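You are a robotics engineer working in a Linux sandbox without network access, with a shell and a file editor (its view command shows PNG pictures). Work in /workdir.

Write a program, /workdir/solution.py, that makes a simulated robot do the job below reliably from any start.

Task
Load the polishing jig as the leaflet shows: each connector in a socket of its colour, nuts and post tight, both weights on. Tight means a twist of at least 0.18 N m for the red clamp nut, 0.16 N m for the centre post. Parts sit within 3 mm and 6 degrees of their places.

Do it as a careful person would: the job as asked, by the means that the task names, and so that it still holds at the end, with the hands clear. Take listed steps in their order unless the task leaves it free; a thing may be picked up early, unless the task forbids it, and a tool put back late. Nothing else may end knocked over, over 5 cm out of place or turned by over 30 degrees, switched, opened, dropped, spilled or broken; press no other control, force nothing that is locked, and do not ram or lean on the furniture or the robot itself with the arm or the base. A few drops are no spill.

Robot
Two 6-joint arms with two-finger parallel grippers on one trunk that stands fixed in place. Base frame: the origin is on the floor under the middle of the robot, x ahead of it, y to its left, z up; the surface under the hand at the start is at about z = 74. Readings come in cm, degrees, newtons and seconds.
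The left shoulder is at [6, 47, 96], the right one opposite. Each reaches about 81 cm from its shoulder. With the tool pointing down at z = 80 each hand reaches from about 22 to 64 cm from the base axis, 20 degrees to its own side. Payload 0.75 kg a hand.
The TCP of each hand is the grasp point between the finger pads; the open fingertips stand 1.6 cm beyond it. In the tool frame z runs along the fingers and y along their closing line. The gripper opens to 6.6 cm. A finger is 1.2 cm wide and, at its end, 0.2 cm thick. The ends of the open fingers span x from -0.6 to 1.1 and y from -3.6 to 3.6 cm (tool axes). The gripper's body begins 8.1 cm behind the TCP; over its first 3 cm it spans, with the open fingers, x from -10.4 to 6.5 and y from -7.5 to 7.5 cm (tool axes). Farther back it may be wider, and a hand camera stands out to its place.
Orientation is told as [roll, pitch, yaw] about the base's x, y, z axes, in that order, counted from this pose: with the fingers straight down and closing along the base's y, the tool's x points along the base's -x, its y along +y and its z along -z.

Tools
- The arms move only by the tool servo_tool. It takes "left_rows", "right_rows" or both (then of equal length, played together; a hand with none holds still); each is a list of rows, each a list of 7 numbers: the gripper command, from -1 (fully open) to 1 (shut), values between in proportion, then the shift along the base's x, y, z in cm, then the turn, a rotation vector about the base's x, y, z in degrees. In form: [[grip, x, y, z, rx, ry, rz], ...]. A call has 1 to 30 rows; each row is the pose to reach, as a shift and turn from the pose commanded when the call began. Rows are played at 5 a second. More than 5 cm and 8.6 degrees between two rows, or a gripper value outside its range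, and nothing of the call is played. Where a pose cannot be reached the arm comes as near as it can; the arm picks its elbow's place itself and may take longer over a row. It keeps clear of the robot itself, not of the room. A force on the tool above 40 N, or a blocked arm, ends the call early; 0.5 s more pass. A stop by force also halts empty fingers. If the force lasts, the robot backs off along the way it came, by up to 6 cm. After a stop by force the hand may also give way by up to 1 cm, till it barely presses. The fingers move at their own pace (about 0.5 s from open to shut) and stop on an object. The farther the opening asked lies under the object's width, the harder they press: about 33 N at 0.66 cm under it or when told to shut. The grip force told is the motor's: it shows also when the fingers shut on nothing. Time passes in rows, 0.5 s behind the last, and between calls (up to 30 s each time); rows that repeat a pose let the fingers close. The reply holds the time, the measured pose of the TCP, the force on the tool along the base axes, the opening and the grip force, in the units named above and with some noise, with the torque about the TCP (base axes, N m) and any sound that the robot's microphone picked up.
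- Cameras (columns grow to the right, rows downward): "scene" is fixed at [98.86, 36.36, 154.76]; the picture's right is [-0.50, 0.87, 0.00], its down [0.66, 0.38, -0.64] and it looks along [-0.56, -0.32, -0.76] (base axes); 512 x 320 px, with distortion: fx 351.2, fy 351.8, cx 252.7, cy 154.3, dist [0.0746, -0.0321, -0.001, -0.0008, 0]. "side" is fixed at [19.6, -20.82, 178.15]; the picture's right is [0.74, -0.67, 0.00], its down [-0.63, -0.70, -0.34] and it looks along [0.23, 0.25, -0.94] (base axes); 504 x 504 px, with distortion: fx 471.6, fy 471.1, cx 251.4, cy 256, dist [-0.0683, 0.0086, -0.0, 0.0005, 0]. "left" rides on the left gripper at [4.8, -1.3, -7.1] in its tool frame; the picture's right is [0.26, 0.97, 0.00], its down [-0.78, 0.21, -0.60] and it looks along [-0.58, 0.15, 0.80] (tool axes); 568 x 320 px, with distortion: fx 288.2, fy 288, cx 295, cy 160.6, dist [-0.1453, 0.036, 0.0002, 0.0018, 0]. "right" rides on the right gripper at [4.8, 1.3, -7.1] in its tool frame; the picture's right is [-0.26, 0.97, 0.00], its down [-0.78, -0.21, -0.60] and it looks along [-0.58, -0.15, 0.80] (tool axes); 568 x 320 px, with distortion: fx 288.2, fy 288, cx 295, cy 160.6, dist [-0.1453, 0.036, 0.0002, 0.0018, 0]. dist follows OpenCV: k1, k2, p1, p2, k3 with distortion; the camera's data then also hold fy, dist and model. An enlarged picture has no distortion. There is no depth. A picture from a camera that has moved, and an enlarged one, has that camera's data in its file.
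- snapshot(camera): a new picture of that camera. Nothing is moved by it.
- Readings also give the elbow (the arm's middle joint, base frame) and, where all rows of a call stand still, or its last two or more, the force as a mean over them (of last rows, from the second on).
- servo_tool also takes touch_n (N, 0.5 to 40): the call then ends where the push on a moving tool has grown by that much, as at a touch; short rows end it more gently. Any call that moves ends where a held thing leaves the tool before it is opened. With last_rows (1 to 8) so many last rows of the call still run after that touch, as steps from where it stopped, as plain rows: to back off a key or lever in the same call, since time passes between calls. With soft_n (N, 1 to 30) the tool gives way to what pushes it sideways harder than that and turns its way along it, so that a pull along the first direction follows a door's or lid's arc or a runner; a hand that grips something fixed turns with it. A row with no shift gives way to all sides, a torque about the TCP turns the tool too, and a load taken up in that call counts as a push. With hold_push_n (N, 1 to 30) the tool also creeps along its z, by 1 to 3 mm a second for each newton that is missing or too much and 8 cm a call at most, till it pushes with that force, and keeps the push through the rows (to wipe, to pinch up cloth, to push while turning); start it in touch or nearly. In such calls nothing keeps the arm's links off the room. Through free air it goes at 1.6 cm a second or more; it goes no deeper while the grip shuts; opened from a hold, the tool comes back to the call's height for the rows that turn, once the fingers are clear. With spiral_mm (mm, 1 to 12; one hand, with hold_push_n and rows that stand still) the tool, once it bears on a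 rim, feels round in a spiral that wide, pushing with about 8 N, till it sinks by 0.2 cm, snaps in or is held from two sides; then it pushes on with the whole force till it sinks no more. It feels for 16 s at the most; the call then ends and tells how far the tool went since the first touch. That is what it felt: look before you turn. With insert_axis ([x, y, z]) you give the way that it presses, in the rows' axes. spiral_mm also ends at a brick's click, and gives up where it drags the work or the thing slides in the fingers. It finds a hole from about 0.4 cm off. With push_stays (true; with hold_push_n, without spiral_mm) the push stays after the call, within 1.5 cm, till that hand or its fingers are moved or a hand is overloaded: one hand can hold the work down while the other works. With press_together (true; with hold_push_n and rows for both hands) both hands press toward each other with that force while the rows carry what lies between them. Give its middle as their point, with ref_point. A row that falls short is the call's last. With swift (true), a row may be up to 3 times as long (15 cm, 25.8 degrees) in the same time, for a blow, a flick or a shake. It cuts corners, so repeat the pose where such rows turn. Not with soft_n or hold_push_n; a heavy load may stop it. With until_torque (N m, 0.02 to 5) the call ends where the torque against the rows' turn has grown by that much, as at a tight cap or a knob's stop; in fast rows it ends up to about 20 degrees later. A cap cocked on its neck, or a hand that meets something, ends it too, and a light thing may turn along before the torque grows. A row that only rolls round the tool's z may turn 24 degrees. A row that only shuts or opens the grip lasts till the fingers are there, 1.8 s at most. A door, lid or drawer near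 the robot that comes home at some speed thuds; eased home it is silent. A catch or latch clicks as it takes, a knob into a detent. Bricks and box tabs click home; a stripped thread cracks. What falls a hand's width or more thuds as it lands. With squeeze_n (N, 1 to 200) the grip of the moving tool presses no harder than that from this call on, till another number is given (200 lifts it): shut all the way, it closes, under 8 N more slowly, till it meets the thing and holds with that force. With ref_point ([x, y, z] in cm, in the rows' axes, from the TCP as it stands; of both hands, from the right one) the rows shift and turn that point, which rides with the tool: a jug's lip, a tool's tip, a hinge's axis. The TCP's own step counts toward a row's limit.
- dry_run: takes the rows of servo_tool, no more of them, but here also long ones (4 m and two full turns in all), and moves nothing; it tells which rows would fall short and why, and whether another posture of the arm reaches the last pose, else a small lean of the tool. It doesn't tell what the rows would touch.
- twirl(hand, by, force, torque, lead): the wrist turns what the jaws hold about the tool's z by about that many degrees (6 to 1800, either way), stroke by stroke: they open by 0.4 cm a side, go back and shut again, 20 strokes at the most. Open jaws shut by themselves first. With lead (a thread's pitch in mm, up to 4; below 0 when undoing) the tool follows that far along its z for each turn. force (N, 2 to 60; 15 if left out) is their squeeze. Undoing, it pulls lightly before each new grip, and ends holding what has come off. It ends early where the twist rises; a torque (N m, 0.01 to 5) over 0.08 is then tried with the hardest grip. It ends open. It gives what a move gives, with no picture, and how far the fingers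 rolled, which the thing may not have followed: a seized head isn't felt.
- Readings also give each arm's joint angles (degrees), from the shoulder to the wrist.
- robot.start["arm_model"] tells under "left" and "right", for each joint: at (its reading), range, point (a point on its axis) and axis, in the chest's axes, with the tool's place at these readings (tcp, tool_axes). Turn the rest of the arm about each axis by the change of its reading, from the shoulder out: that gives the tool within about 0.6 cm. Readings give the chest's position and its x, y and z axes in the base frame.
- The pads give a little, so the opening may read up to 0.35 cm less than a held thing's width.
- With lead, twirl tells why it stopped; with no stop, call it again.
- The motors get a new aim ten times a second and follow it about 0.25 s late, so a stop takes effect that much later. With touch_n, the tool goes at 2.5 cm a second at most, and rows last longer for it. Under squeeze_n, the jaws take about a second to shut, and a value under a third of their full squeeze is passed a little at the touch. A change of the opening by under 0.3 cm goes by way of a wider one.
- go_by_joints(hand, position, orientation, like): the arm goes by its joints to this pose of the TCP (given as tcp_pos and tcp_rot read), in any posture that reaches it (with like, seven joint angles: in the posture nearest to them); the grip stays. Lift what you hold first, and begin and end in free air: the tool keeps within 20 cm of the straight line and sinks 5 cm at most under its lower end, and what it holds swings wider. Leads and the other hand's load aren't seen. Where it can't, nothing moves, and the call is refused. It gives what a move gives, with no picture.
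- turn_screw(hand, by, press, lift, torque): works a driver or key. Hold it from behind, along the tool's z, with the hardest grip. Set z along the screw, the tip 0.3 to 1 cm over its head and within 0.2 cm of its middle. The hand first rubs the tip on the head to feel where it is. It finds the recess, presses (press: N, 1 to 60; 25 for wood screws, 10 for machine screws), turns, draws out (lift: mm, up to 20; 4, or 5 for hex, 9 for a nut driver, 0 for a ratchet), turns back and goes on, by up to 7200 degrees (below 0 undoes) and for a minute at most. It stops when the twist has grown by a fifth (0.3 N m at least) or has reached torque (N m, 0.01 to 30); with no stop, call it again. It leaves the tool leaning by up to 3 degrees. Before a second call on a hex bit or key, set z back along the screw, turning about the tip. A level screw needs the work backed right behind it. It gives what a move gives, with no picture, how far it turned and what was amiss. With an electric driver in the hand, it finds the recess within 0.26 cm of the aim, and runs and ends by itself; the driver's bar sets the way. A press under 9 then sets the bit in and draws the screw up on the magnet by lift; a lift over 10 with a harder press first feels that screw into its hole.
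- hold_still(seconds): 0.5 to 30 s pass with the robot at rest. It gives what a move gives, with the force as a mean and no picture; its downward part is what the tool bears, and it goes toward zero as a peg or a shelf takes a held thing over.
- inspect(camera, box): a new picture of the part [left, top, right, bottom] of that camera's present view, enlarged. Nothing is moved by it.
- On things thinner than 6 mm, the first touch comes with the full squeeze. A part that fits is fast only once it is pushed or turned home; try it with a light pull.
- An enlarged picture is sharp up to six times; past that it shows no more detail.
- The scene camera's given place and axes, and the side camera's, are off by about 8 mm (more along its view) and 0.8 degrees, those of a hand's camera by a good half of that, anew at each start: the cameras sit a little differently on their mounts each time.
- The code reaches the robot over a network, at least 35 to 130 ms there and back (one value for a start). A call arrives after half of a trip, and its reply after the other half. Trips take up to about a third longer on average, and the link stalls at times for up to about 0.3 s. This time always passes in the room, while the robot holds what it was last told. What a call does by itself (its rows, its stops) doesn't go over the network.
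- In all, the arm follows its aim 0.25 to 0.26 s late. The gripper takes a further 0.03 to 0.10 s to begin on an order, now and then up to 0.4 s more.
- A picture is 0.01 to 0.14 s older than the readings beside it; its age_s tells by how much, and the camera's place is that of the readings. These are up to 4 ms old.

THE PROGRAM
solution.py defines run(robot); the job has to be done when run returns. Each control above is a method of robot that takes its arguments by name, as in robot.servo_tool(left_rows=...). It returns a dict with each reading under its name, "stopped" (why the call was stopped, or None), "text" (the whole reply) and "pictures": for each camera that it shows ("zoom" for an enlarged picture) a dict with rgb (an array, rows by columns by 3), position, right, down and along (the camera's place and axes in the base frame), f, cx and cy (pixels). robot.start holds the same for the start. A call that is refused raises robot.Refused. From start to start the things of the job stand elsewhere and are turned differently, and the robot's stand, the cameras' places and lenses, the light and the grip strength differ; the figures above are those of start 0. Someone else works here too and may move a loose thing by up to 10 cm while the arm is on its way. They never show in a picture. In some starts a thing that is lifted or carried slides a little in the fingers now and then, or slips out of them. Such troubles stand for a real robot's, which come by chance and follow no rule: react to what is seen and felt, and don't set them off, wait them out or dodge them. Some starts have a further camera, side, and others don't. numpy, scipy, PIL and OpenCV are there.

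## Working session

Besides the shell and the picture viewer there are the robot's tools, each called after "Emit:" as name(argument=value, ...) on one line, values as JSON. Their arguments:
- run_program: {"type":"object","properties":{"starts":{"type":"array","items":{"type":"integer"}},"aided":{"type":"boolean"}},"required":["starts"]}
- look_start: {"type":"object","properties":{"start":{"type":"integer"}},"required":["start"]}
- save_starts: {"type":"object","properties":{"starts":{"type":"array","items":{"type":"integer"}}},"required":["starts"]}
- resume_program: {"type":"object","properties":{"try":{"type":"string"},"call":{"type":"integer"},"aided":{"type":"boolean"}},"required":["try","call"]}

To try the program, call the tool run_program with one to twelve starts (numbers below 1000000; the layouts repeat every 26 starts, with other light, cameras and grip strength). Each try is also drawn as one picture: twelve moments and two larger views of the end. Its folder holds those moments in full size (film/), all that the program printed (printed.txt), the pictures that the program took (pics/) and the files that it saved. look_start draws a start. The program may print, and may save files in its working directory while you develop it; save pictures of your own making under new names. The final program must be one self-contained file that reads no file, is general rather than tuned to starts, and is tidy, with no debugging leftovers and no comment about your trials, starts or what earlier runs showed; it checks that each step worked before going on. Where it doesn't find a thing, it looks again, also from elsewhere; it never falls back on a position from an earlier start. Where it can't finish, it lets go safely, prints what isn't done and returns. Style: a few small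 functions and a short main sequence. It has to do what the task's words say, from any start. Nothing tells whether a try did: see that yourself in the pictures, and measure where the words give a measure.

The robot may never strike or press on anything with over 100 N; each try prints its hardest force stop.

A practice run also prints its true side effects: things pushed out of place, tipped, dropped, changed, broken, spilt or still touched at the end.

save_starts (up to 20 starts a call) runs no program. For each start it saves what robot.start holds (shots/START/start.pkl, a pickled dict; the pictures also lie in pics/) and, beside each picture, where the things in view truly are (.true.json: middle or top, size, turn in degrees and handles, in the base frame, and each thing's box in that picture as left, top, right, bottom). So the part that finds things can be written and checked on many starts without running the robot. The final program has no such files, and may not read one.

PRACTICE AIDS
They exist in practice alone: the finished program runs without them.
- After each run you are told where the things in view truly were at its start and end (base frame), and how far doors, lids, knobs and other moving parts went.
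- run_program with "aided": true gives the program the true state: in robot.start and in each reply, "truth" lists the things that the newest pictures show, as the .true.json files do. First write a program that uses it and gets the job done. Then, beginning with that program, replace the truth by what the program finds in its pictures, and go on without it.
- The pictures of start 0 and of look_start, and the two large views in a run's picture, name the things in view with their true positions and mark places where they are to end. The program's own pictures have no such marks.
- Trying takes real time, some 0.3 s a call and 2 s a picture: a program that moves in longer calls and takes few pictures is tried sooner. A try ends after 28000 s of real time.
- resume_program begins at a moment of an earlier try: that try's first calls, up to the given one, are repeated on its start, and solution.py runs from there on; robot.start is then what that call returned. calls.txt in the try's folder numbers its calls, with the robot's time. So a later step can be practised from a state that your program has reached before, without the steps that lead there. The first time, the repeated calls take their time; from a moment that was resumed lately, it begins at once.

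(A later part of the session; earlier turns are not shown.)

View /workdir/tmp/m2.png

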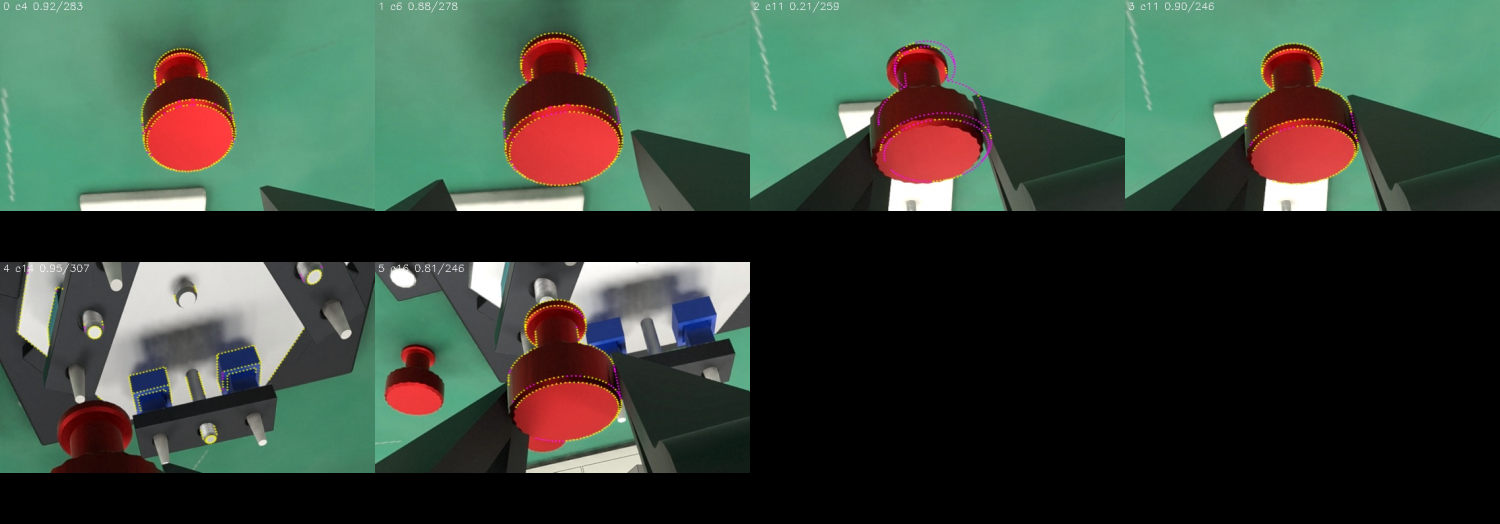

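View /workdir/tmp/m.png

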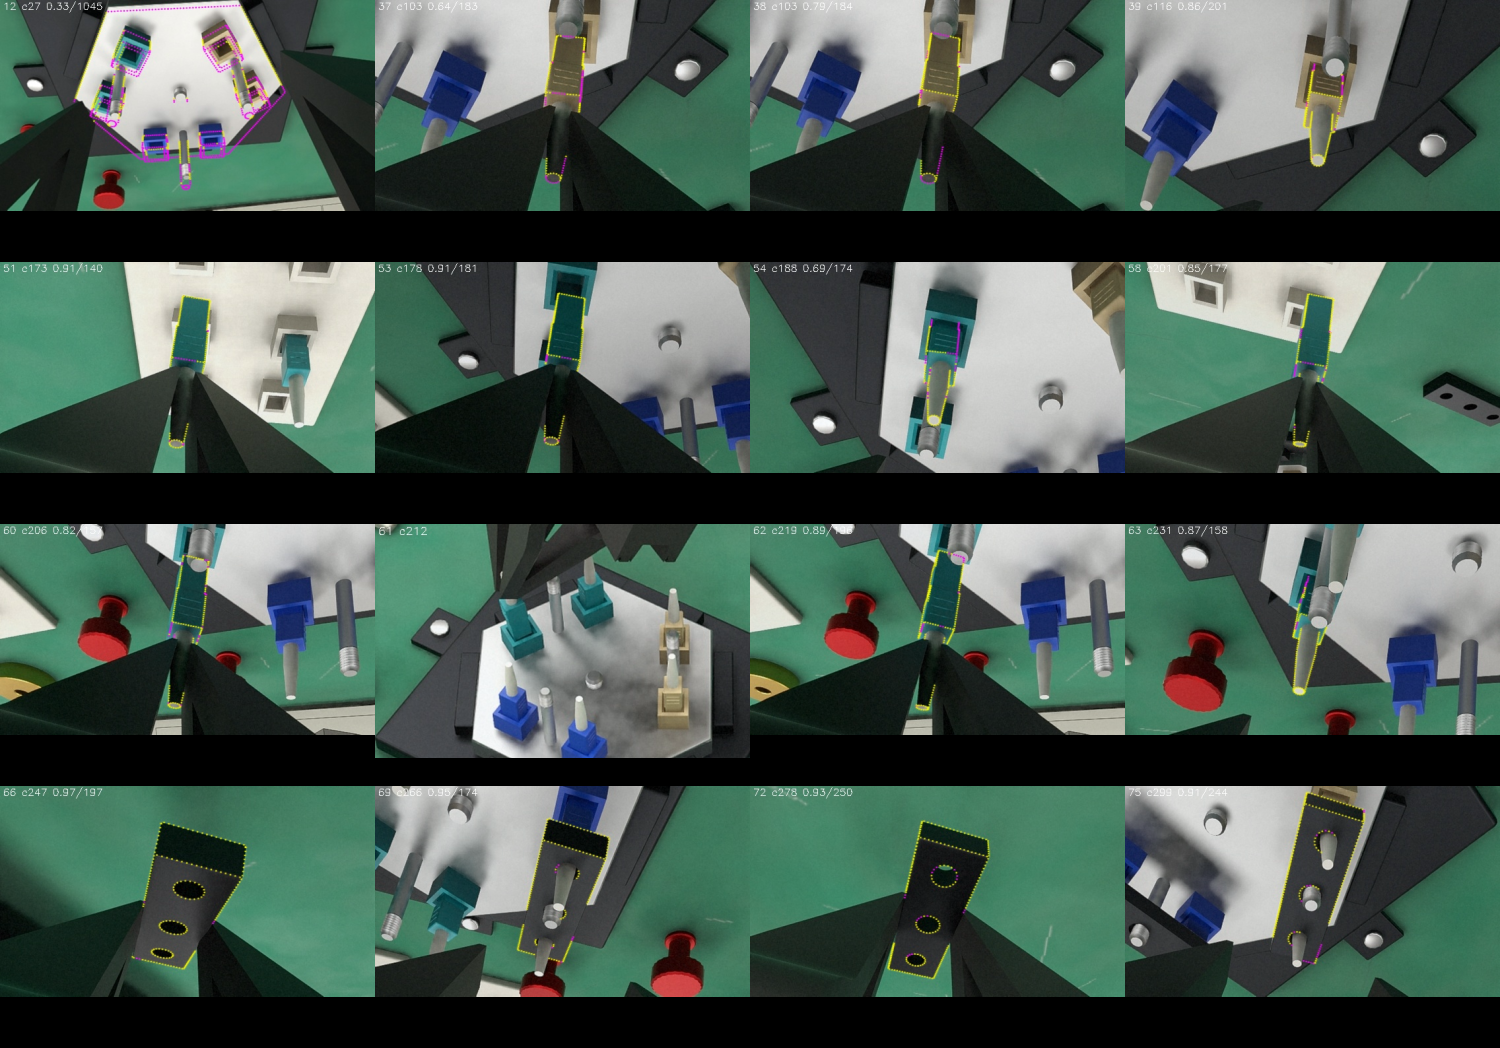

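```bash
cd /workdir && ls -la . src dev && cat mk.sh && cat src/a_geo.py src/b_models.py
```

```text
.:
total 108
drwxr-xr-x 10 agent agent  4096 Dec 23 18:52 .
drwxr-xr-x 22 root  root   4096 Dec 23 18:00 ..
drwxr-xr-x  2 agent agent  4096 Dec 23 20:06 __pycache__
drwxr-xr-x  2 agent agent  4096 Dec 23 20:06 dev
-rwxr-xr-x  1 agent agent    91 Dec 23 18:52 mk.sh
drwxr-xr-x  2 agent agent  4096 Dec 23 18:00 pics
-rw-r--r--  1 agent agent   966 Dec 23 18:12 ranges.py
drwxr-xr-x 26 agent agent  4096 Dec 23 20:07 runs
-rw-r--r--  1 agent agent   743 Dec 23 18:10 sheet.py
drwxr-xr-x 28 agent agent  4096 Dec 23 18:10 shots
-rw-r--r--  1 agent agent 53377 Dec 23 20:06 solution.py
drwxr-xr-x  2 agent agent  4096 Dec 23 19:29 src
drwxr-xr-x  3 agent agent  4096 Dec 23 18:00 start0
drwxr-xr-x  2 agent agent  4096 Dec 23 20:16 tmp

dev:
total 112
drwxr-xr-x  2 agent agent 4096 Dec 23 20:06 .
drwxr-xr-x 10 agent agent 4096 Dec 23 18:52 ..
-rw-r--r--  1 agent agent 3508 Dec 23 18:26 base0.py
-rw-r--r--  1 agent agent 1876 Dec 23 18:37 calib.py
-rw-r--r--  1 agent agent 1070 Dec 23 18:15 e1.py
-rw-r--r--  1 agent agent 1086 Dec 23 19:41 e10.py
-rw-r--r--  1 agent agent  598 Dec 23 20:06 e11.py
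-rw-r--r--  1 agent agent 2107 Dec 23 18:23 e2.py
-rw-r--r--  1 agent agent 1592 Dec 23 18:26 e3.py
-rw-r--r--  1 agent agent  880 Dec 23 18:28 e4.py
-rw-r--r--  1 agent agent 2893 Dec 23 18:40 e5.py
-rw-r--r--  1 agent agent 1499 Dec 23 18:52 e6.py
-rw-r--r--  1 agent agent  728 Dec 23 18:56 e7.py
-rw-r--r--  1 agent agent 2180 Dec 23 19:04 e8.py
-rw-r--r--  1 agent agent 1066 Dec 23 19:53 e9.py
-rw-r--r--  1 agent agent  831 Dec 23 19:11 env.py
-rw-r--r--  1 agent agent 1101 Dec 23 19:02 env0.py
-rw-r--r--  1 agent agent 2201 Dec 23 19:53 hook.py
-rw-r--r--  1 agent agent 1124 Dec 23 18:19 kin.py
-rw-r--r--  1 agent agent 1009 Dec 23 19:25 lay.py
-rw-r--r--  1 agent agent 3624 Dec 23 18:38 models0.py
-rw-r--r--  1 agent agent  859 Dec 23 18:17 mont.py
-rw-r--r--  1 agent agent 1568 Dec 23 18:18 plot.py
-rw-r--r--  1 agent agent  403 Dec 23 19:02 show.py
-rw-r--r--  1 agent agent  524 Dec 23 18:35 viz.py
-rw-r--r--  1 agent agent 2357 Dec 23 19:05 x0.py
-rw-r--r--  1 agent agent 5463 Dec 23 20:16 x1.py

src:
total 64
drwxr-xr-x  2 agent agent 4096 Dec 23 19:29 .
drwxr-xr-x 10 agent agent 4096 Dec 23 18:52 ..
-rw-r--r--  1 agent agent 7365 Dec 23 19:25 a_geo.py
-rw-r--r--  1 agent agent 5572 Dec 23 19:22 b_models.py
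-rw-r--r--  1 agent agent 9652 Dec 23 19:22 c_vision.py
-rw-r--r--  1 agent agent 7051 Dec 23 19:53 d_arm.py
-rw-r--r--  1 agent agent 6507 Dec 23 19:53 e_eye.py
-rw-r--r--  1 agent agent 6469 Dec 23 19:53 f_plan.py
-rw-r--r--  1 agent agent 2683 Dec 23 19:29 g_move.py
#!/bin/bash
cat src/*.py dev/hook.py "$@" > solution.py; python3 -m py_compile solution.py
"""Loads the polishing jig: connectors, clamp bars, nuts, centre post, ring weights.

Lengths are in cm, angles in degrees; poses are 4 x 4 matrices in the base frame.
"""
from functools import cache
from itertools import product

import cv2
import numpy as np
from scipy.spatial import ConvexHull, cKDTree
from scipy.spatial.transform import Rotation

TABLE = 74.0
UP = np.array([0.0, 0.0, 1.0])


# ---------------------------------------------------------------- poses

def pose(place=(0, 0, 0), turn=(0, 0, 0)):
    """The pose at a place, turned by a rotation vector."""
    T = np.eye(4)
    T[:3, :3] = cv2.Rodrigues(np.radians(np.asarray(turn, float)))[0]
    T[:3, 3] = place
    return T


def spin(axis, angle):
    """Turns about axis 0, 1 or 2, for one angle or an array of them."""
    a = np.radians(angle)
    i, j = (axis + 1) % 3, (axis + 2) % 3
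    T = np.broadcast_to(np.eye(4), np.shape(a) + (4, 4)).copy()
    T[..., i, i] = T[..., j, j] = np.cos(a)
    T[..., j, i], T[..., i, j] = np.sin(a), -np.sin(a)
    return T


def inv(T):
    return np.linalg.inv(T)


def norm(v):
    return np.linalg.norm(v, axis=-1)


def unit(v):
    return v / (norm(v)[..., None] + 1e-12)


def carry(T, points):
    """Points as one pose or an array of poses puts them."""
    points = np.asarray(points, float)
    return points @ np.swapaxes(T[..., :3, :3], -1, -2) + (T[..., None, :3, 3] if T.ndim > 2 else T[:3, 3])


def raised(T, height):
    return pose(UP * height) @ T


def nudge(T, step):
    """T shifted by step[:3] and turned about its own origin by step[3:], both along the base's axes."""
    out = pose(turn=step[3:]) @ T
    out[:3, 3] = T[:3, 3] + step[:3]
    return out


def gap(A, B):
    """The step that nudges B into A."""
    turn = Rotation.from_matrix(A[..., :3, :3] @ np.swapaxes(B[..., :3, :3], -1, -2)).as_rotvec(degrees=True)
    return np.concatenate([A[..., :3, 3] - B[..., :3, 3], turn], axis=-1)


def lever(arm):
    """Maps a small step about one point to the same step about a point that far from it."""
    M = np.eye(6)
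    M[:3, 3:] = np.radians(np.cross(np.eye(3), arm).T)
    return M


def spread(*sigmas):
    return np.diag(np.square(np.array(sigmas, float)))


def tilt_of(T):
    return np.degrees(np.arccos(np.clip(T[..., 2, 2], -1, 1)))


# ---------------------------------------------------------------- shapes

class Shape:
    """Convex solids with colours, and points along the edges that a camera can find."""

    def __init__(self, pitch=0.12):
        self.pitch = pitch
        self.planes, self.firsts, self.colours = np.zeros((0, 4)), [], np.zeros((0, 3))
        self.edges, self.rounds, self.skin = np.zeros((0, 7)), [], np.zeros((0, 3))

    def along(self, a, b, pitch):
        count = int(np.ceil(norm(b - a) / pitch))
        return a + np.outer((np.arange(count) + 0.5) / count, b - a)

    def outline(self, corners, drawn=False):
        """Edges through the corners; drawn ones lie flat on a face, as the rims of holes do."""
        corners = np.asarray(corners, float)
        for a, b in zip(corners, corners[1:]):
            points = self.along(a, b, self.pitch)
            self.edges = np.r_[self.edges, np.c_[points, np.tile(np.r_[unit(b - a), drawn], (len(points), 1))]]
        return self

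    def circle(self, x, y, z, radius, drawn=False):
        a = np.linspace(0, 2 * np.pi, max(int(2 * np.pi * radius / self.pitch), 16), endpoint=False)
        c, s, o = np.cos(a), np.sin(a), np.zeros(len(a))
        self.edges = np.r_[self.edges, np.c_[x + radius * c, y + radius * s, z + o, -s, c, o, o + drawn]]
        return self

    def solid(self, corners, colour, edged=True):
        corners = np.asarray(corners, float)
        hull = ConvexHull(corners)
        planes = hull.equations[np.unique(hull.equations.round(4) + 0.0, axis=0, return_index=True)[1]]
        self.firsts.append(len(self.planes))
        self.planes = np.r_[self.planes, planes]
        self.colours = np.r_[self.colours, np.tile(colour, (len(planes), 1))]
        for i, k in product(range(len(hull.simplices)), range(3)):
            j = hull.neighbors[i, k]
            bend = hull.equations[i, :3] @ hull.equations[j, :3]
            if i < j and bend < 0.99:
                a, b = corners[np.delete(hull.simplices[i], k)]
                self.skin = np.r_[self.skin, [a, b], self.along(a, b, max(0.4, 2 * self.pitch))]
                if edged:
                    self.outline([a, b])
        self.skin = np.unique(self.skin.round(2), axis=0)
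        self.low, self.high = self.skin.min(axis=0), self.skin.max(axis=0)
        return self

    def box(self, size, z0, colour, at=np.eye(4), edged=True):
        x, y, z = size
        return self.solid(carry(at, list(product((-x / 2, x / 2), (-y / 2, y / 2), (z0, z0 + z)))), colour, edged)

    def round(self, r0, z0, r1, z1, colour, x=0.0, y=0.0, rims=(True, True), sides=True):
        """A cylinder or cone that stands along z."""
        a = np.linspace(0, 2 * np.pi, 12 if max(r0, r1) < 0.7 else 20, endpoint=False)
        ends = ((r0, z0), (r1, z1))
        self.solid([(x + r * np.cos(t), y + r * np.sin(t), z) for r, z in ends for t in a], colour, False)
        for (r, z), rim in zip(ends, rims):
            if rim:
                self.circle(x, y, z, r)
        if sides:
            self.rounds.append((x, y, r0, z0, r1, z1))
        return self

    def contour(self, eye):
        """Edge points (place, direction, drawn) as seen from eye, with the flanks of round parts."""
        found = [self.edges]
        for x, y, r0, z0, r1, z1 in self.rounds:
            far = np.hypot(eye[0] - x, eye[1] - y)
            radius = r0 + (r1 - r0) * (eye[2] - z0) / (z1 - z0)
            if far > abs(radius) * 1.1:
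                for side in (-1, 1):
                    t = np.arctan2(eye[1] - y, eye[0] - x) + side * np.arccos(radius / far)
                    a, b = (np.array([x + r * np.cos(t), y + r * np.sin(t), z]) for r, z in ((r0, z0), (r1, z1)))
                    points = self.along(a, b, self.pitch)
                    found.append(np.c_[points, np.tile(np.r_[unit(b - a), 0], (len(points), 1))])
        return np.concatenate(found)

    def cast(self, eye, rays):
        """For each ray from eye: how far along it the shape is met (inf for never), and on which plane."""
        slope = (rays @ self.planes[:, :3].T).astype(np.float32)
        slope[slope == 0] = 1e-9
        t = -(self.planes @ np.r_[eye, 1]).astype(np.float32) / slope
        entering = np.where(slope < 0, t, -np.inf)
        enter = np.maximum.reduceat(entering, self.firsts, axis=1)
        leave = np.minimum.reduceat(np.where(slope > 0, t, np.inf), self.firsts, axis=1)
        depth = np.where((enter < leave) & (leave > 0), enter, np.inf).min(axis=1)
        return depth, (entering == depth[:, None]).argmax(axis=1)

    def clearance(self, points):
        """How far each point lies outside the shape, at least (negative inside)."""
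        outside = np.maximum(self.low - points, points - self.high)
        outside = np.maximum(np.maximum(outside[..., 0], outside[..., 1]), outside[..., 2])
        near = outside < 2
        beyond = points[near] @ self.planes[:, :3].T + self.planes[:, 3]
        outside[near] = np.maximum(np.maximum.reduceat(beyond, self.firsts, axis=1).min(axis=1), outside[near])
        return outside


# ---------------------------------------------------------------- the things of the job

GREEN, WHITE, GREY = np.array([0.2, 0.5, 0.35]), np.array([0.85, 0.85, 0.83]), np.array([0.75, 0.76, 0.74])
BLACK, RED, GOLD = np.array([0.14, 0.14, 0.15]), np.array([0.85, 0.1, 0.1]), np.array([0.9, 0.75, 0.3])
MIRROR = np.full(3, np.nan)
PLASTIC = {"blue": np.array([0.15, 0.22, 0.8]), "beige": np.array([0.85, 0.73, 0.5]),
           "teal": np.array([0.1, 0.62, 0.62])}

PLATE_TOP = TABLE + 2.2
STATIONS = {colour: spin(2, 120 * k) @ pose((3.8, 0, 0)) @ spin(2, 90) for k, colour in enumerate(PLASTIC)}
SOCKETS = [pose((x, 0, 0)) for x in (-1.9, 1.9)]
HOLDERS = [pose((x, y, 0.6)) for x, y in product((-3.6, 0, 3.6), (-2, 2))]


def rectangle(x, y, z):
    return np.array([(-x, -y, z), (x, -y, z), (x, y, z), (-x, y, z), (-x, -y, z)]) * [0.5, 0.5, 1]


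def jig_shape():
    """The plate in its nest; the origin is the middle of its top, with the blue station along x."""
    rim = [carry(spin(2, a), (6.4, 0, 0)) for a in range(30, 391, 60)]
    shape = Shape(0.15).solid([p - UP * z for p in rim[:6] for z in (0, 1.2)], WHITE, False).outline(rim)
    shape.box((15, 15, 1), -2.2, BLACK, edged=False).box((2.4, 19.6, 0.7), -2.2, BLACK, edged=False)
    for colour, station in STATIONS.items():
        for socket in SOCKETS:
            shape.box((1.57, 1.41, 1.1), 0, PLASTIC[colour], station @ socket)
            shape.outline(carry(station @ socket, rectangle(1.19, 1.03, 1.1)), drawn=True)
        x, y = station[:2, 3]
        shape.round(0.28, 0, 0.28, 3.78, MIRROR, x, y, (False, False)).circle(x, y, 3.87, 0.2, drawn=True)
    return shape.round(0.39, 0, 0.39, 0.42, MIRROR, rims=(False, False))


def rack_shape():
    shape = Shape(0.15).box((12.3, 8.9, 0.6), 0, WHITE)
    for holder in HOLDERS:
        shape.box((1.62, 1.45, 0.8), 0, WHITE * 0.9, holder)
    return shape


def connector_shape(colour):
    shape = Shape(0.07).box((0.917, 0.755, 1.27), 0, colour).box((0.981, 0.811, 1.186), 1.27, colour)
    shape.round(0.265, 2.456, 0.265, 3.27, MIRROR, rims=(False, False))
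    shape.round(0.265, 3.27, 0.154, 4.59, MIRROR, rims=(False, False))
    return shape.round(0.154, 4.59, 0.154, 4.6, WHITE, rims=(False, True), sides=False)


def bar_shape():
    shape = Shape(0.1).box((5.6, 1.8, 0.8), 0, BLACK)
    for (x, radius), z in product(((-1.9, 0.345), (0, 0.375), (1.9, 0.345)), (0, 0.8)):
        shape.circle(x, 0, z, radius, drawn=True)
    return shape


def nut_shape():
    shape = Shape(0.09).round(0.79, 0.02, 0.79, 0.22, RED).round(0.54, 0.22, 0.54, 1.87, RED, rims=(False, False))
    return shape.round(1.28, 1.87, 1.28, 2.8, RED).round(1.28, 2.8, 1.2, 2.9, RED, rims=(False, True), sides=False)


def post_shape():
    shape = Shape(0.14).round(0.85, 0, 0.85, 0.85, MIRROR).round(0.79, 0.85, 0.79, 6.7, MIRROR, rims=(False, False))
    shape.round(1.48, 6.7, 1.48, 7.58, MIRROR, rims=(True, False))
    shape.round(1.48, 7.58, 1.37, 7.68, WHITE, rims=(False, True), sides=False)
    shape.round(0.49, 7.68, 0.49, 11.25, MIRROR, rims=(False, False))
    return shape.round(0.49, 11.25, 0.3, 11.6, MIRROR, rims=(False, True), sides=False)


def weight_shape():
    shape = Shape(0.14).round(2.39, 0.06, 2.39, 1.32, MIRROR, rims=(True, False))
    shape.round(2.39, 1.32, 2.33, 1.4, GOLD, rims=(False, True), sides=False)
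    return shape.circle(0, 0, 1.4, 0.61, drawn=True).circle(0, 0, 0, 0.61, drawn=True)


def board_shape(length, width, pins):
    shape = Shape(0.2).box((length, width, 0.6), 0, WHITE)
    for x, radius, top in pins:
        shape.round(radius, 0.6, radius, top, WHITE, x, rims=(False, False), sides=False)
    return shape


JIG, RACK = jig_shape(), rack_shape()
NUT_BOARD = board_shape(16.4, 4.8, [(x, 0.25, 1.3) for x in (-5.8, 0, 5.8)])
POST_BOARD = board_shape(5, 5, [(0, 0.35, 1.6)])
LEAFLET = Shape(0.5).solid([(x, y, z) for y in (-22, 22) for x, z in ((0, 0), (15, 27), (19, 27), (19, 0))], WHITE)
STAND = Shape(0.5).box((30, 130, 10), 0, BLACK, pose((5, 0, 0)))
SHAPES = {"bar": bar_shape(), "nut": nut_shape(), "post": post_shape(), "weight": weight_shape(),
          **{name: connector_shape(colour) for name, colour in PLASTIC.items()}}


# ---------------------------------------------------------------- the gripper, in its tool frame

OPEN = 6.6
TIP = np.array([0.34, 0, 1.55])


@cache
def jaws(opening):
    """Both fingers at an opening, which is best rounded to a tenth of a millimetre."""
    tip = np.array([(x, y, TIP[2]) for x in (-0.17, 0.85) for y in (0, 0.16)])
    root = np.array([(-2.35, 0.605, -5.65), (-2.35, 3.0, -5.65), (1.97, 0.437, -3.65), (1.97, 2.27, -3.65)])
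    slide = np.array([(x, y, z) for y in (0.5, 2.7)
                      for x, z in ((-2.4, -7.5), (-2.4, -5.6), (2, -3.65), (3.05, -4.8), (3.05, -5.8), (2, -7.5))])
    shape = Shape(0.08)
    for side in (-1, 1):
        ends, starts, carriage = ((part + (0, opening / 2, 0)) * (1, side, 1) for part in (tip, root, slide))
        shape.solid(np.r_[ends, starts], BLACK, False).solid(carriage, BLACK, False).outline(ends[[0, 2, 3, 1]])
        for k in (0, 2, 3):
            shape.outline([ends[k], ends[k] + (starts[k] - ends[k]) * 3.5 / (ends[k, 2] - starts[k, 2])])
    return shape


def palm_shape(side):
    """Rail, wrist and both cameras."""
    shape = Shape(0.3).box((4.4, 15, 3.2), -10.6, BLACK, edged=False).box((6.5, 7, 13), -23, BLACK, edged=False)
    shape.box((5, 4.6, 4.4), -13.8, BLACK, pose((-7.9, 0, 0)), False)
    return shape.box((4.6, 2.2, 2.2), -8.8, BLACK, pose((4.3, 1.4 * side, 0)), False)
```

```bash
cd /workdir && cat src/c_vision.py src/d_arm.py
```

```text
# ---------------------------------------------------------------- pictures

SHADE = 0.5


class View:
    """An undistorted picture with the pose of its camera (x right, y down, z along)."""

    def __init__(self, picture, T=None):
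        self.rgb = picture["rgb"].astype(np.float32) / 255
        self.f, self.centre = picture["f"], np.array([picture["cx"], picture["cy"]])
        self.size = np.array(self.rgb.shape[1::-1])
        self.T = camera_pose(picture) if T is None else T
        self.blurs = {}

    def project(self, points):
        local = carry(inv(self.T), points)
        return self.centre + self.f * local[..., :2] / np.maximum(local[..., 2:], 0.1)

    def rays(self, pixels):
        flat = (np.asarray(pixels, float) - self.centre) / self.f
        return np.concatenate([flat, np.ones_like(flat[..., :1])], axis=-1) @ self.T[:3, :3].T

    def on_level(self, pixels, z):
        rays = self.rays(pixels)
        return self.T[:3, 3] + rays * ((z - self.T[2, 3]) / np.minimum(rays[..., 2:], -1e-3))

    def holds(self, pixels, margin=3):
        return ((pixels > margin) & (pixels < self.size - 1 - margin)).all(axis=-1)

    def colours(self, pixels, blur):
        """Colours at a two-dimensional array of pixels."""
        if blur not in self.blurs:
            self.blurs[blur] = cv2.GaussianBlur(self.rgb, (0, 0), blur)
        return cv2.remap(self.blurs[blur], pixels.astype(np.float32), None, cv2.INTER_LINEAR,
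                         borderMode=cv2.BORDER_REPLICATE)


def camera_pose(picture):
    T = pose(picture["position"])
    T[:3, :3] = Rotation.from_matrix(np.c_[picture["right"], picture["down"], picture["along"]]).as_matrix()
    return T


def render(view, bodies, pixels):
    """Depth, expected colour and index of the body (-1 for the table) at these pixels."""
    rays, eye = view.rays(pixels), view.T[:3, 3]
    depth, colour, which = np.full(len(rays), np.inf), np.tile(GREEN, (len(rays), 1)), np.full(len(rays), -1)
    for index, (shape, T) in enumerate(bodies):
        middle, radius = carry(T, (shape.low + shape.high) / 2), norm(shape.high - shape.low) / 2
        near = np.flatnonzero(norm(np.cross(unit(rays), middle - eye)) < radius)
        if len(near):
            far, plane = shape.cast(carry(inv(T), eye), rays[near] @ T[:3, :3])
            front = far < depth[near]
            near, plane = near[front], plane[front]
            light = 0.55 + 0.45 * np.clip(shape.planes[plane, :3] @ T[2, :3], -0.4, 1)
            depth[near], colour[near], which[near] = far[front], shape.colours[plane] * light[:, None], index
    return depth, colour, which


class Edges:
    """The edge points of a shape that a view should show, and the step in colour expected across each."""

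    def __init__(self, view, shape, T, others, most=500):
        found = shape.contour(carry(inv(T), view.T[:3, 3]))
        world = carry(T, found[:, :3])
        pixels = view.project(world)
        tangent = view.project(world + 0.01 * found[:, 3:6] @ T[:3, :3].T) - pixels
        depth = carry(inv(view.T), world)[:, 2]
        keep = np.flatnonzero(view.holds(pixels) & (depth > 2) & (norm(tangent) * depth / view.f > 0.002))
        if len(keep) > 3 * most:
            keep = keep[np.linspace(0, len(keep) - 1, 3 * most).astype(int)]
        bodies = [(shape, T)] + list(others)
        keep = keep[render(view, bodies, pixels[keep])[0] > depth[keep] - 0.08]
        normal = unit(tangent[keep]) @ [[0, 1], [-1, 0]]
        reach = np.maximum(1.5, 0.05 * view.f / depth[keep])[:, None]
        sides = [render(view, bodies, pixels[keep] + side * reach * normal) for side in (-1, 1)]
        step = sides[1][1] - sides[0][1]
        drawn = found[keep, 6] > 0
        good = (drawn | ~(norm(step) < 0.04)) & np.all([(s[2] < 1) | (s[0] > depth[keep]) for s in sides], axis=0)
        self.blind = (drawn | np.isnan(step[:, 0]))[good]
        before, after = (np.nan_to_num(side[1][good]) for side in sides)
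        self.steps = np.stack([unit(after - before), 0.85 * unit(after - SHADE * before),
                               0.85 * unit(SHADE * after - before)], axis=-1).astype(np.float32)
        self.points, self.normal = found[keep[good], :3], normal[good]

    def jacobian(self, view, T):
        """Pixels of the points, and how far each moves (right, down) for a small step of the pose."""
        world = carry(T, self.points)
        local = carry(inv(view.T), world)
        axes = view.T[:3, :3].T
        by_shift = (axes[:2] - (local[:, :2] / local[:, 2:])[:, :, None] * axes[2]) * (view.f / local[:, 2:, None])
        by_turn = np.radians(np.cross((world - T[:3, 3])[:, None], by_shift))
        return view.project(world), np.concatenate([by_shift, by_turn], axis=2)

    def match(self, steps, some=slice(None)):
        """How well steps in colour (point, sample, channel) agree with the expected ones."""
        size = np.sqrt(np.einsum("psc,psc->ps", steps, steps)) + 1e-6
        along = np.maximum((steps @ self.steps[some]).max(axis=-1), 0)
        return np.where(self.blind[some, None], 0.7 * size, along * along / size)

    def seek(self, view, pixels, reach):
        """Offset along its normal of the likeliest edge near each point, and how strong that edge is."""
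        stride = max(reach / 10, 0.5)
        offsets = np.arange(-12, 13) * stride
        line = pixels[:, None] + offsets[:, None] * self.normal[:, None]
        aside = 1.2 * (self.normal @ [[0, 1], [-1, 0]])[:, None]
        colours = sum(view.colours(line + k * aside, max(0.7, round(stride * 0.7, 1))) for k in (-1, 0, 1)) / 3
        score = self.match(colours[:, 4:] - colours[:, :-4])
        peak = (score[:, 1:-1] >= score[:, :-2]) & (score[:, 1:-1] >= score[:, 2:])
        best = (peak * np.sqrt(score[:, 1:-1]) * np.exp(-0.7 * (offsets[3:-3] / reach) ** 2)).argmax(axis=1)
        a, b, c = (score[np.arange(len(score)), best + k] for k in range(3))
        shift = np.clip(0.5 * (a - c) / np.minimum(a - 2 * b + c, -1e-6), -0.5, 0.5)
        return offsets[best + 3] + shift * stride, b * peak.any(axis=1)


class Fit:
    """A shape's pose as one view shows it: T, what the edges tell of it (info), and the share found (score)."""

    def __init__(self, view, shape, guess, doubt, others=(), start=None, reaches=(12, 8, 5, 3, 2)):
        self.T, self.info, self.score, self.count = guess if start is None else start, np.zeros((6, 6)), 0.0, 0
        prior = inv(doubt + 1e-8 * np.eye(6))
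        for reach in reaches:
            edges = Edges(view, shape, self.T, others)
            if len(edges.points) < 12:
                self.score = 0.0
                return
            pixels, moves = edges.jacobian(view, self.T)
            J = np.einsum("pi,pik->pk", edges.normal, moves)
            offset, strength = edges.seek(view, pixels, reach)
            trust = np.clip(strength / 0.08 - 0.2, 0, 1) * min(1, 60 / len(J)) / (0.15 + reach / 8) ** 2
            step, pull = np.zeros(6), prior @ gap(guess, self.T)
            for width in np.array([1, 0.7, 0.5, 0.35, 0.3, 0.3]) * max(reach, 2.5):
                weight = trust / (1 + ((offset - J @ step) / width) ** 2) ** 2
                self.info = J.T @ (weight[:, None] * J)
                step = np.linalg.solve(self.info + prior, J.T @ (weight * offset) + pull)
            self.T = nudge(self.T, step)
            close = max(1.2, 0.03 * view.f / norm(self.T[:3, 3] - view.T[:3, 3]))
            self.found = (np.abs(offset - J @ step) < close) & (strength > 0.025)
            self.edges, self.count, self.score = edges, len(J), self.found.mean()
        self.doubt = inv(self.info + prior)


def search(view, shape, guess, doubt, others=(), keep=3):
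    """Poses within the doubt about a guess at which the picture looks most like the shape."""
    edges = Edges(view, shape, guess, others, 200)
    if len(edges.points) < 12:
        return []
    some = np.linspace(0, len(edges.points) - 1, 110).astype(int)
    pixels, moves = (a[some] for a in edges.jacobian(view, guess))
    normal = edges.normal[some, None]
    root = np.linalg.cholesky(doubt + 1e-8 * np.eye(6))
    moves = moves @ root
    _, sizes, axes = np.linalg.svd(moves.reshape(-1, 6) / np.sqrt(len(some)), full_matrices=False)
    rng = np.random.default_rng(0)
    tries = np.r_[np.zeros((1, 6)), rng.normal(size=(2500, 6))]
    for width in np.clip(sizes[0] / 4, 2, min(12, max(2, np.ptp(pixels, axis=0).min() / 6))) * np.array([1, .7, .5]):
        at = pixels[:, None] + (moves @ tries.T).transpose(0, 2, 1)
        sides = [view.colours(at + k * max(width, 1.5) * normal, round(max(width * 0.6, 0.7), 1)) for k in (-1, 1)]
        score = np.sqrt(np.minimum(edges.match(sides[1] - sides[0], some), 0.4)).mean(axis=0)
        best = tries[np.argsort(0.002 * (tries ** 2).sum(axis=1) - score)[:40]]
        scatter = rng.normal(size=(1200, 6)) * np.minimum(0.7 * width / (sizes + 1e-6), 0.6)
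        tries = np.r_[best, np.repeat(best, 30, axis=0) + scatter @ axes]
    chosen = []
    for one in best:
        if all(norm((one - other) @ axes.T * sizes) > 6 for other in chosen):
            chosen.append(one)
    return [nudge(guess, root @ one) for one in chosen[:keep]]


def find(view, shape, guess, doubt, others=()):
    """The best fit of a shape within the doubt about a guess."""
    best = Fit(view, shape, guess, doubt, others)
    if best.score < 0.85:
        for start in search(view, shape, guess, doubt, others):
            fit = Fit(view, shape, guess, doubt, others, start, (8, 5, 3, 2))
            if fit.score * np.sqrt(fit.count) > best.score * np.sqrt(best.count):
                best = fit
    return best


# ---------------------------------------------------------------- the arms

class Trouble(Exception):
    """A step did not work."""


DOWN = np.diag([-1.0, 1, -1, 1])
RANGES = np.array([(-120, 120), (-50, 69.3), (14, 160), (-150, 150), (13, 115), (-168, 168)])
SETS = np.array(list(product((0, 1), repeat=6)))
JITTER = np.array([0.07, 0.17, 0.17, 0.03, 0.03, 0.03])
LEARNING = np.array([0.2, 0.5, 0.3, 0.05, 0.1, 0.05])


class Linkage:
    """An arm's geometry. Its errors are six joint offsets, two link lengths, the tool's pose and the foot's."""

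    SIGMAS = np.array([1.0, 1.0, 1.0, 2, 2, 2, 0.2, 0.2, 0.12, 0.12, 0.2, 0.3, 0.7, 0.3, 2, 2, 0.4, 0.5, 0.5, 2])

    def __init__(self, side, errors=np.zeros(20)):
        self.errors, self.offsets = errors, errors[:6]
        self.signs = np.array([side, 1, 1, side, 1, side])
        self.upper, self.fore = np.array([5.955, 0, 30 + errors[6]]), 30 + errors[7]
        self.hand = pose((0, 0, 19.97)) @ pose(errors[8:11], errors[11:14])
        self.foot = pose(errors[14:17] + (6, -47 * side, 96), errors[17:])

    def frames(self, joints):
        """The forearm's frame at the wrist, and the tool's."""
        q = np.moveaxis((joints + self.offsets) * self.signs, -1, 0)
        elbow = self.foot @ spin(2, q[0]) @ spin(1, q[1]) @ pose(self.upper) @ spin(1, q[2])
        wrist = elbow @ pose((0, 0, self.fore)) @ spin(2, q[3])
        return wrist, wrist @ spin(1, q[4]) @ spin(2, q[5]) @ self.hand

    def tool(self, joints):
        return self.frames(joints)[1]

    def joints(self, tool):
        """Joint angles for tool poses; a pose out of reach gives an elbow angle outside its range."""
        T = inv(self.foot) @ tool @ inv(self.hand)
        x, y, z = np.moveaxis(T[..., :3, 3], -1, 0)
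        upper, crank = norm(self.upper), np.arctan2(self.upper[0], self.upper[2])
        bend = np.arccos(np.clip((x * x + y * y + z * z - upper ** 2 - self.fore ** 2) / (2 * upper * self.fore), -1, 1))
        rise = np.arctan2(np.hypot(x, y), z) - np.arctan2(self.fore * np.sin(bend), upper + self.fore * np.cos(bend))
        waist, shoulder, elbow = np.degrees([np.arctan2(y, x), rise - crank, bend + crank])
        M = spin(1, -shoulder - elbow) @ spin(2, -waist) @ T
        wrist = np.degrees([np.arctan2(M[..., 1, 2], M[..., 0, 2]), np.arccos(np.clip(M[..., 2, 2], -1, 1)),
                            np.arctan2(M[..., 2, 1], -M[..., 2, 0])])
        return np.stack([waist, shoulder, elbow, *wrist], axis=-1) * self.signs - self.offsets

    def room(self, tool):
        """How many degrees the joint nearest to a limit has left at these poses."""
        q = self.joints(tool)
        return np.minimum(q - RANGES[:, 0], RANGES[:, 1] - q).min(axis=-1)


class Arm:
    """One arm: what it is told (aim), what it reads (joints), and where its tool truly is."""

    def __init__(self, robot, name):
        self.robot, self.name, self.side = robot, name, 1 if name == "right" else -1
        self.told, self.true = Linkage(self.side), Linkage(self.side)
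        self.palm = palm_shape(self.side)
        self.lags = np.array([[-0.13, -1.95, -0.9, -0.1, -0.27, -0.15], [0.15, -0.25, -0.1, 0.1, -0.03, 0.15]])
        self.heading, self.grip = np.zeros(6, int), -1.0
        self.read(robot.start)
        self.aim = self.joints

    def read(self, reply):
        T = pose(reply[self.name + "_tcp_pos"])
        T[:3, :3] = Rotation.from_euler("xyz", reply[self.name + "_tcp_rot"], degrees=True).as_matrix()
        self.joints, self.opening = self.told.joints(T @ DOWN), reply[self.name + "_opening"]
        self.reply = reply

    @property
    def tool(self):
        return self.true.tool(self.joints)

    def swing(self, joints):
        """Go by the joints, through free air; afterwards the aim is known for sure."""
        T = self.told.tool(joints)
        angles = Rotation.from_matrix((T @ DOWN)[:3, :3]).as_euler("xyz", degrees=True)
        self.read(self.robot.go_by_joints(hand=self.name, position=T[:3, 3].tolist(), orientation=angles.tolist(),
                                          like=np.insert(joints, 2, 0).tolist()))
        self.aim = joints

    def play(self, aims, **options):
        """Send joint aims as rows, with more rows between any two that lie too far apart. Tells what stopped it."""
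        rows = []
        for a, b in zip([self.aim, *aims], aims):
            step = gap(self.told.tool(b), self.told.tool(a))
            count = int(max(norm(step[:3]) / 4.2, norm(step[3:]) / 7.5, np.abs(b - a).max() / 12)) + 1
            rows += list(np.linspace(a, b, count + 1)[1:])
        for first in range(0, len(rows), 30):
            some = np.array(rows[first:first + 30])
            steps = gap(self.told.tool(some), self.told.tool(self.aim))
            self.read(self.robot.servo_tool(**{self.name + "_rows": np.insert(steps, 0, self.grip, 1).tolist()}, **options))
            self.aim = self.joints if self.reply["stopped"] else some[-1]
            if self.reply["stopped"]:
                return self.reply["stopped"]
        return None

    def lag(self, joints, heading):
        """How far the aim must lead each joint to keep it moving down (0) or up (1) its range."""
        lag = self.lags[heading, range(6)]
        lag[1] -= 0.022 * np.clip(joints[1], 0, 45) * (heading[1] == 0)
        return lag

    def follow(self, path, **options):
        """Move through joint angles, one row each, with the aim leading by what friction holds back."""
        aims, last = [], self.joints
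        for joints in path:
            moving = np.abs(joints - last) > 0.1
            self.heading = np.where(moving, joints > last, self.heading)
            last = np.where(moving, joints, last)
            aims.append(np.minimum(joints + self.lag(joints, self.heading), RANGES[:, 1] + 0.6))
        return self.play(aims, **options)

    def trim(self, goal, point, slack, pressing=False):
        """One small move toward a tool pose, by only those joints whose jitter is worth it."""
        here = self.tool @ point
        moves = gap(self.true.tool(self.joints + 0.01 * np.eye(6)) @ point, here).T / 0.01 / slack[:, None]
        miss = gap(goal @ point, here) / slack
        sets = SETS[SETS[:, 1] >= pressing]
        A = moves * sets[:, None]
        steps = np.linalg.solve(A.transpose(0, 2, 1) @ A + 0.05 * np.eye(6), (miss @ A)[..., None])
        best = (norm((A @ steps)[..., 0] - miss) ** 2 + sets @ (norm(moves.T) * JITTER) ** 2).argmin()
        used, target = sets[best] > 0, self.joints + steps[best, :, 0]
        self.heading = np.where(used, target > self.joints, self.heading)
        lead = self.lag(target, self.heading)
        aim = np.minimum(target + np.where(used, lead, (lead + self.lag(target, 1 - self.heading)) / 2), RANGES[:, 1] + 0.6)
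        self.play([aim + (self.aim - aim) * k for k in ((0.3, 0.08, 0) if np.abs(aim - self.aim).max() > 0.8 else (0,))])
        if not pressing:
            self.lags[self.heading, range(6)] += LEARNING * used * np.clip(target - self.joints, -0.4, 0.4)
```

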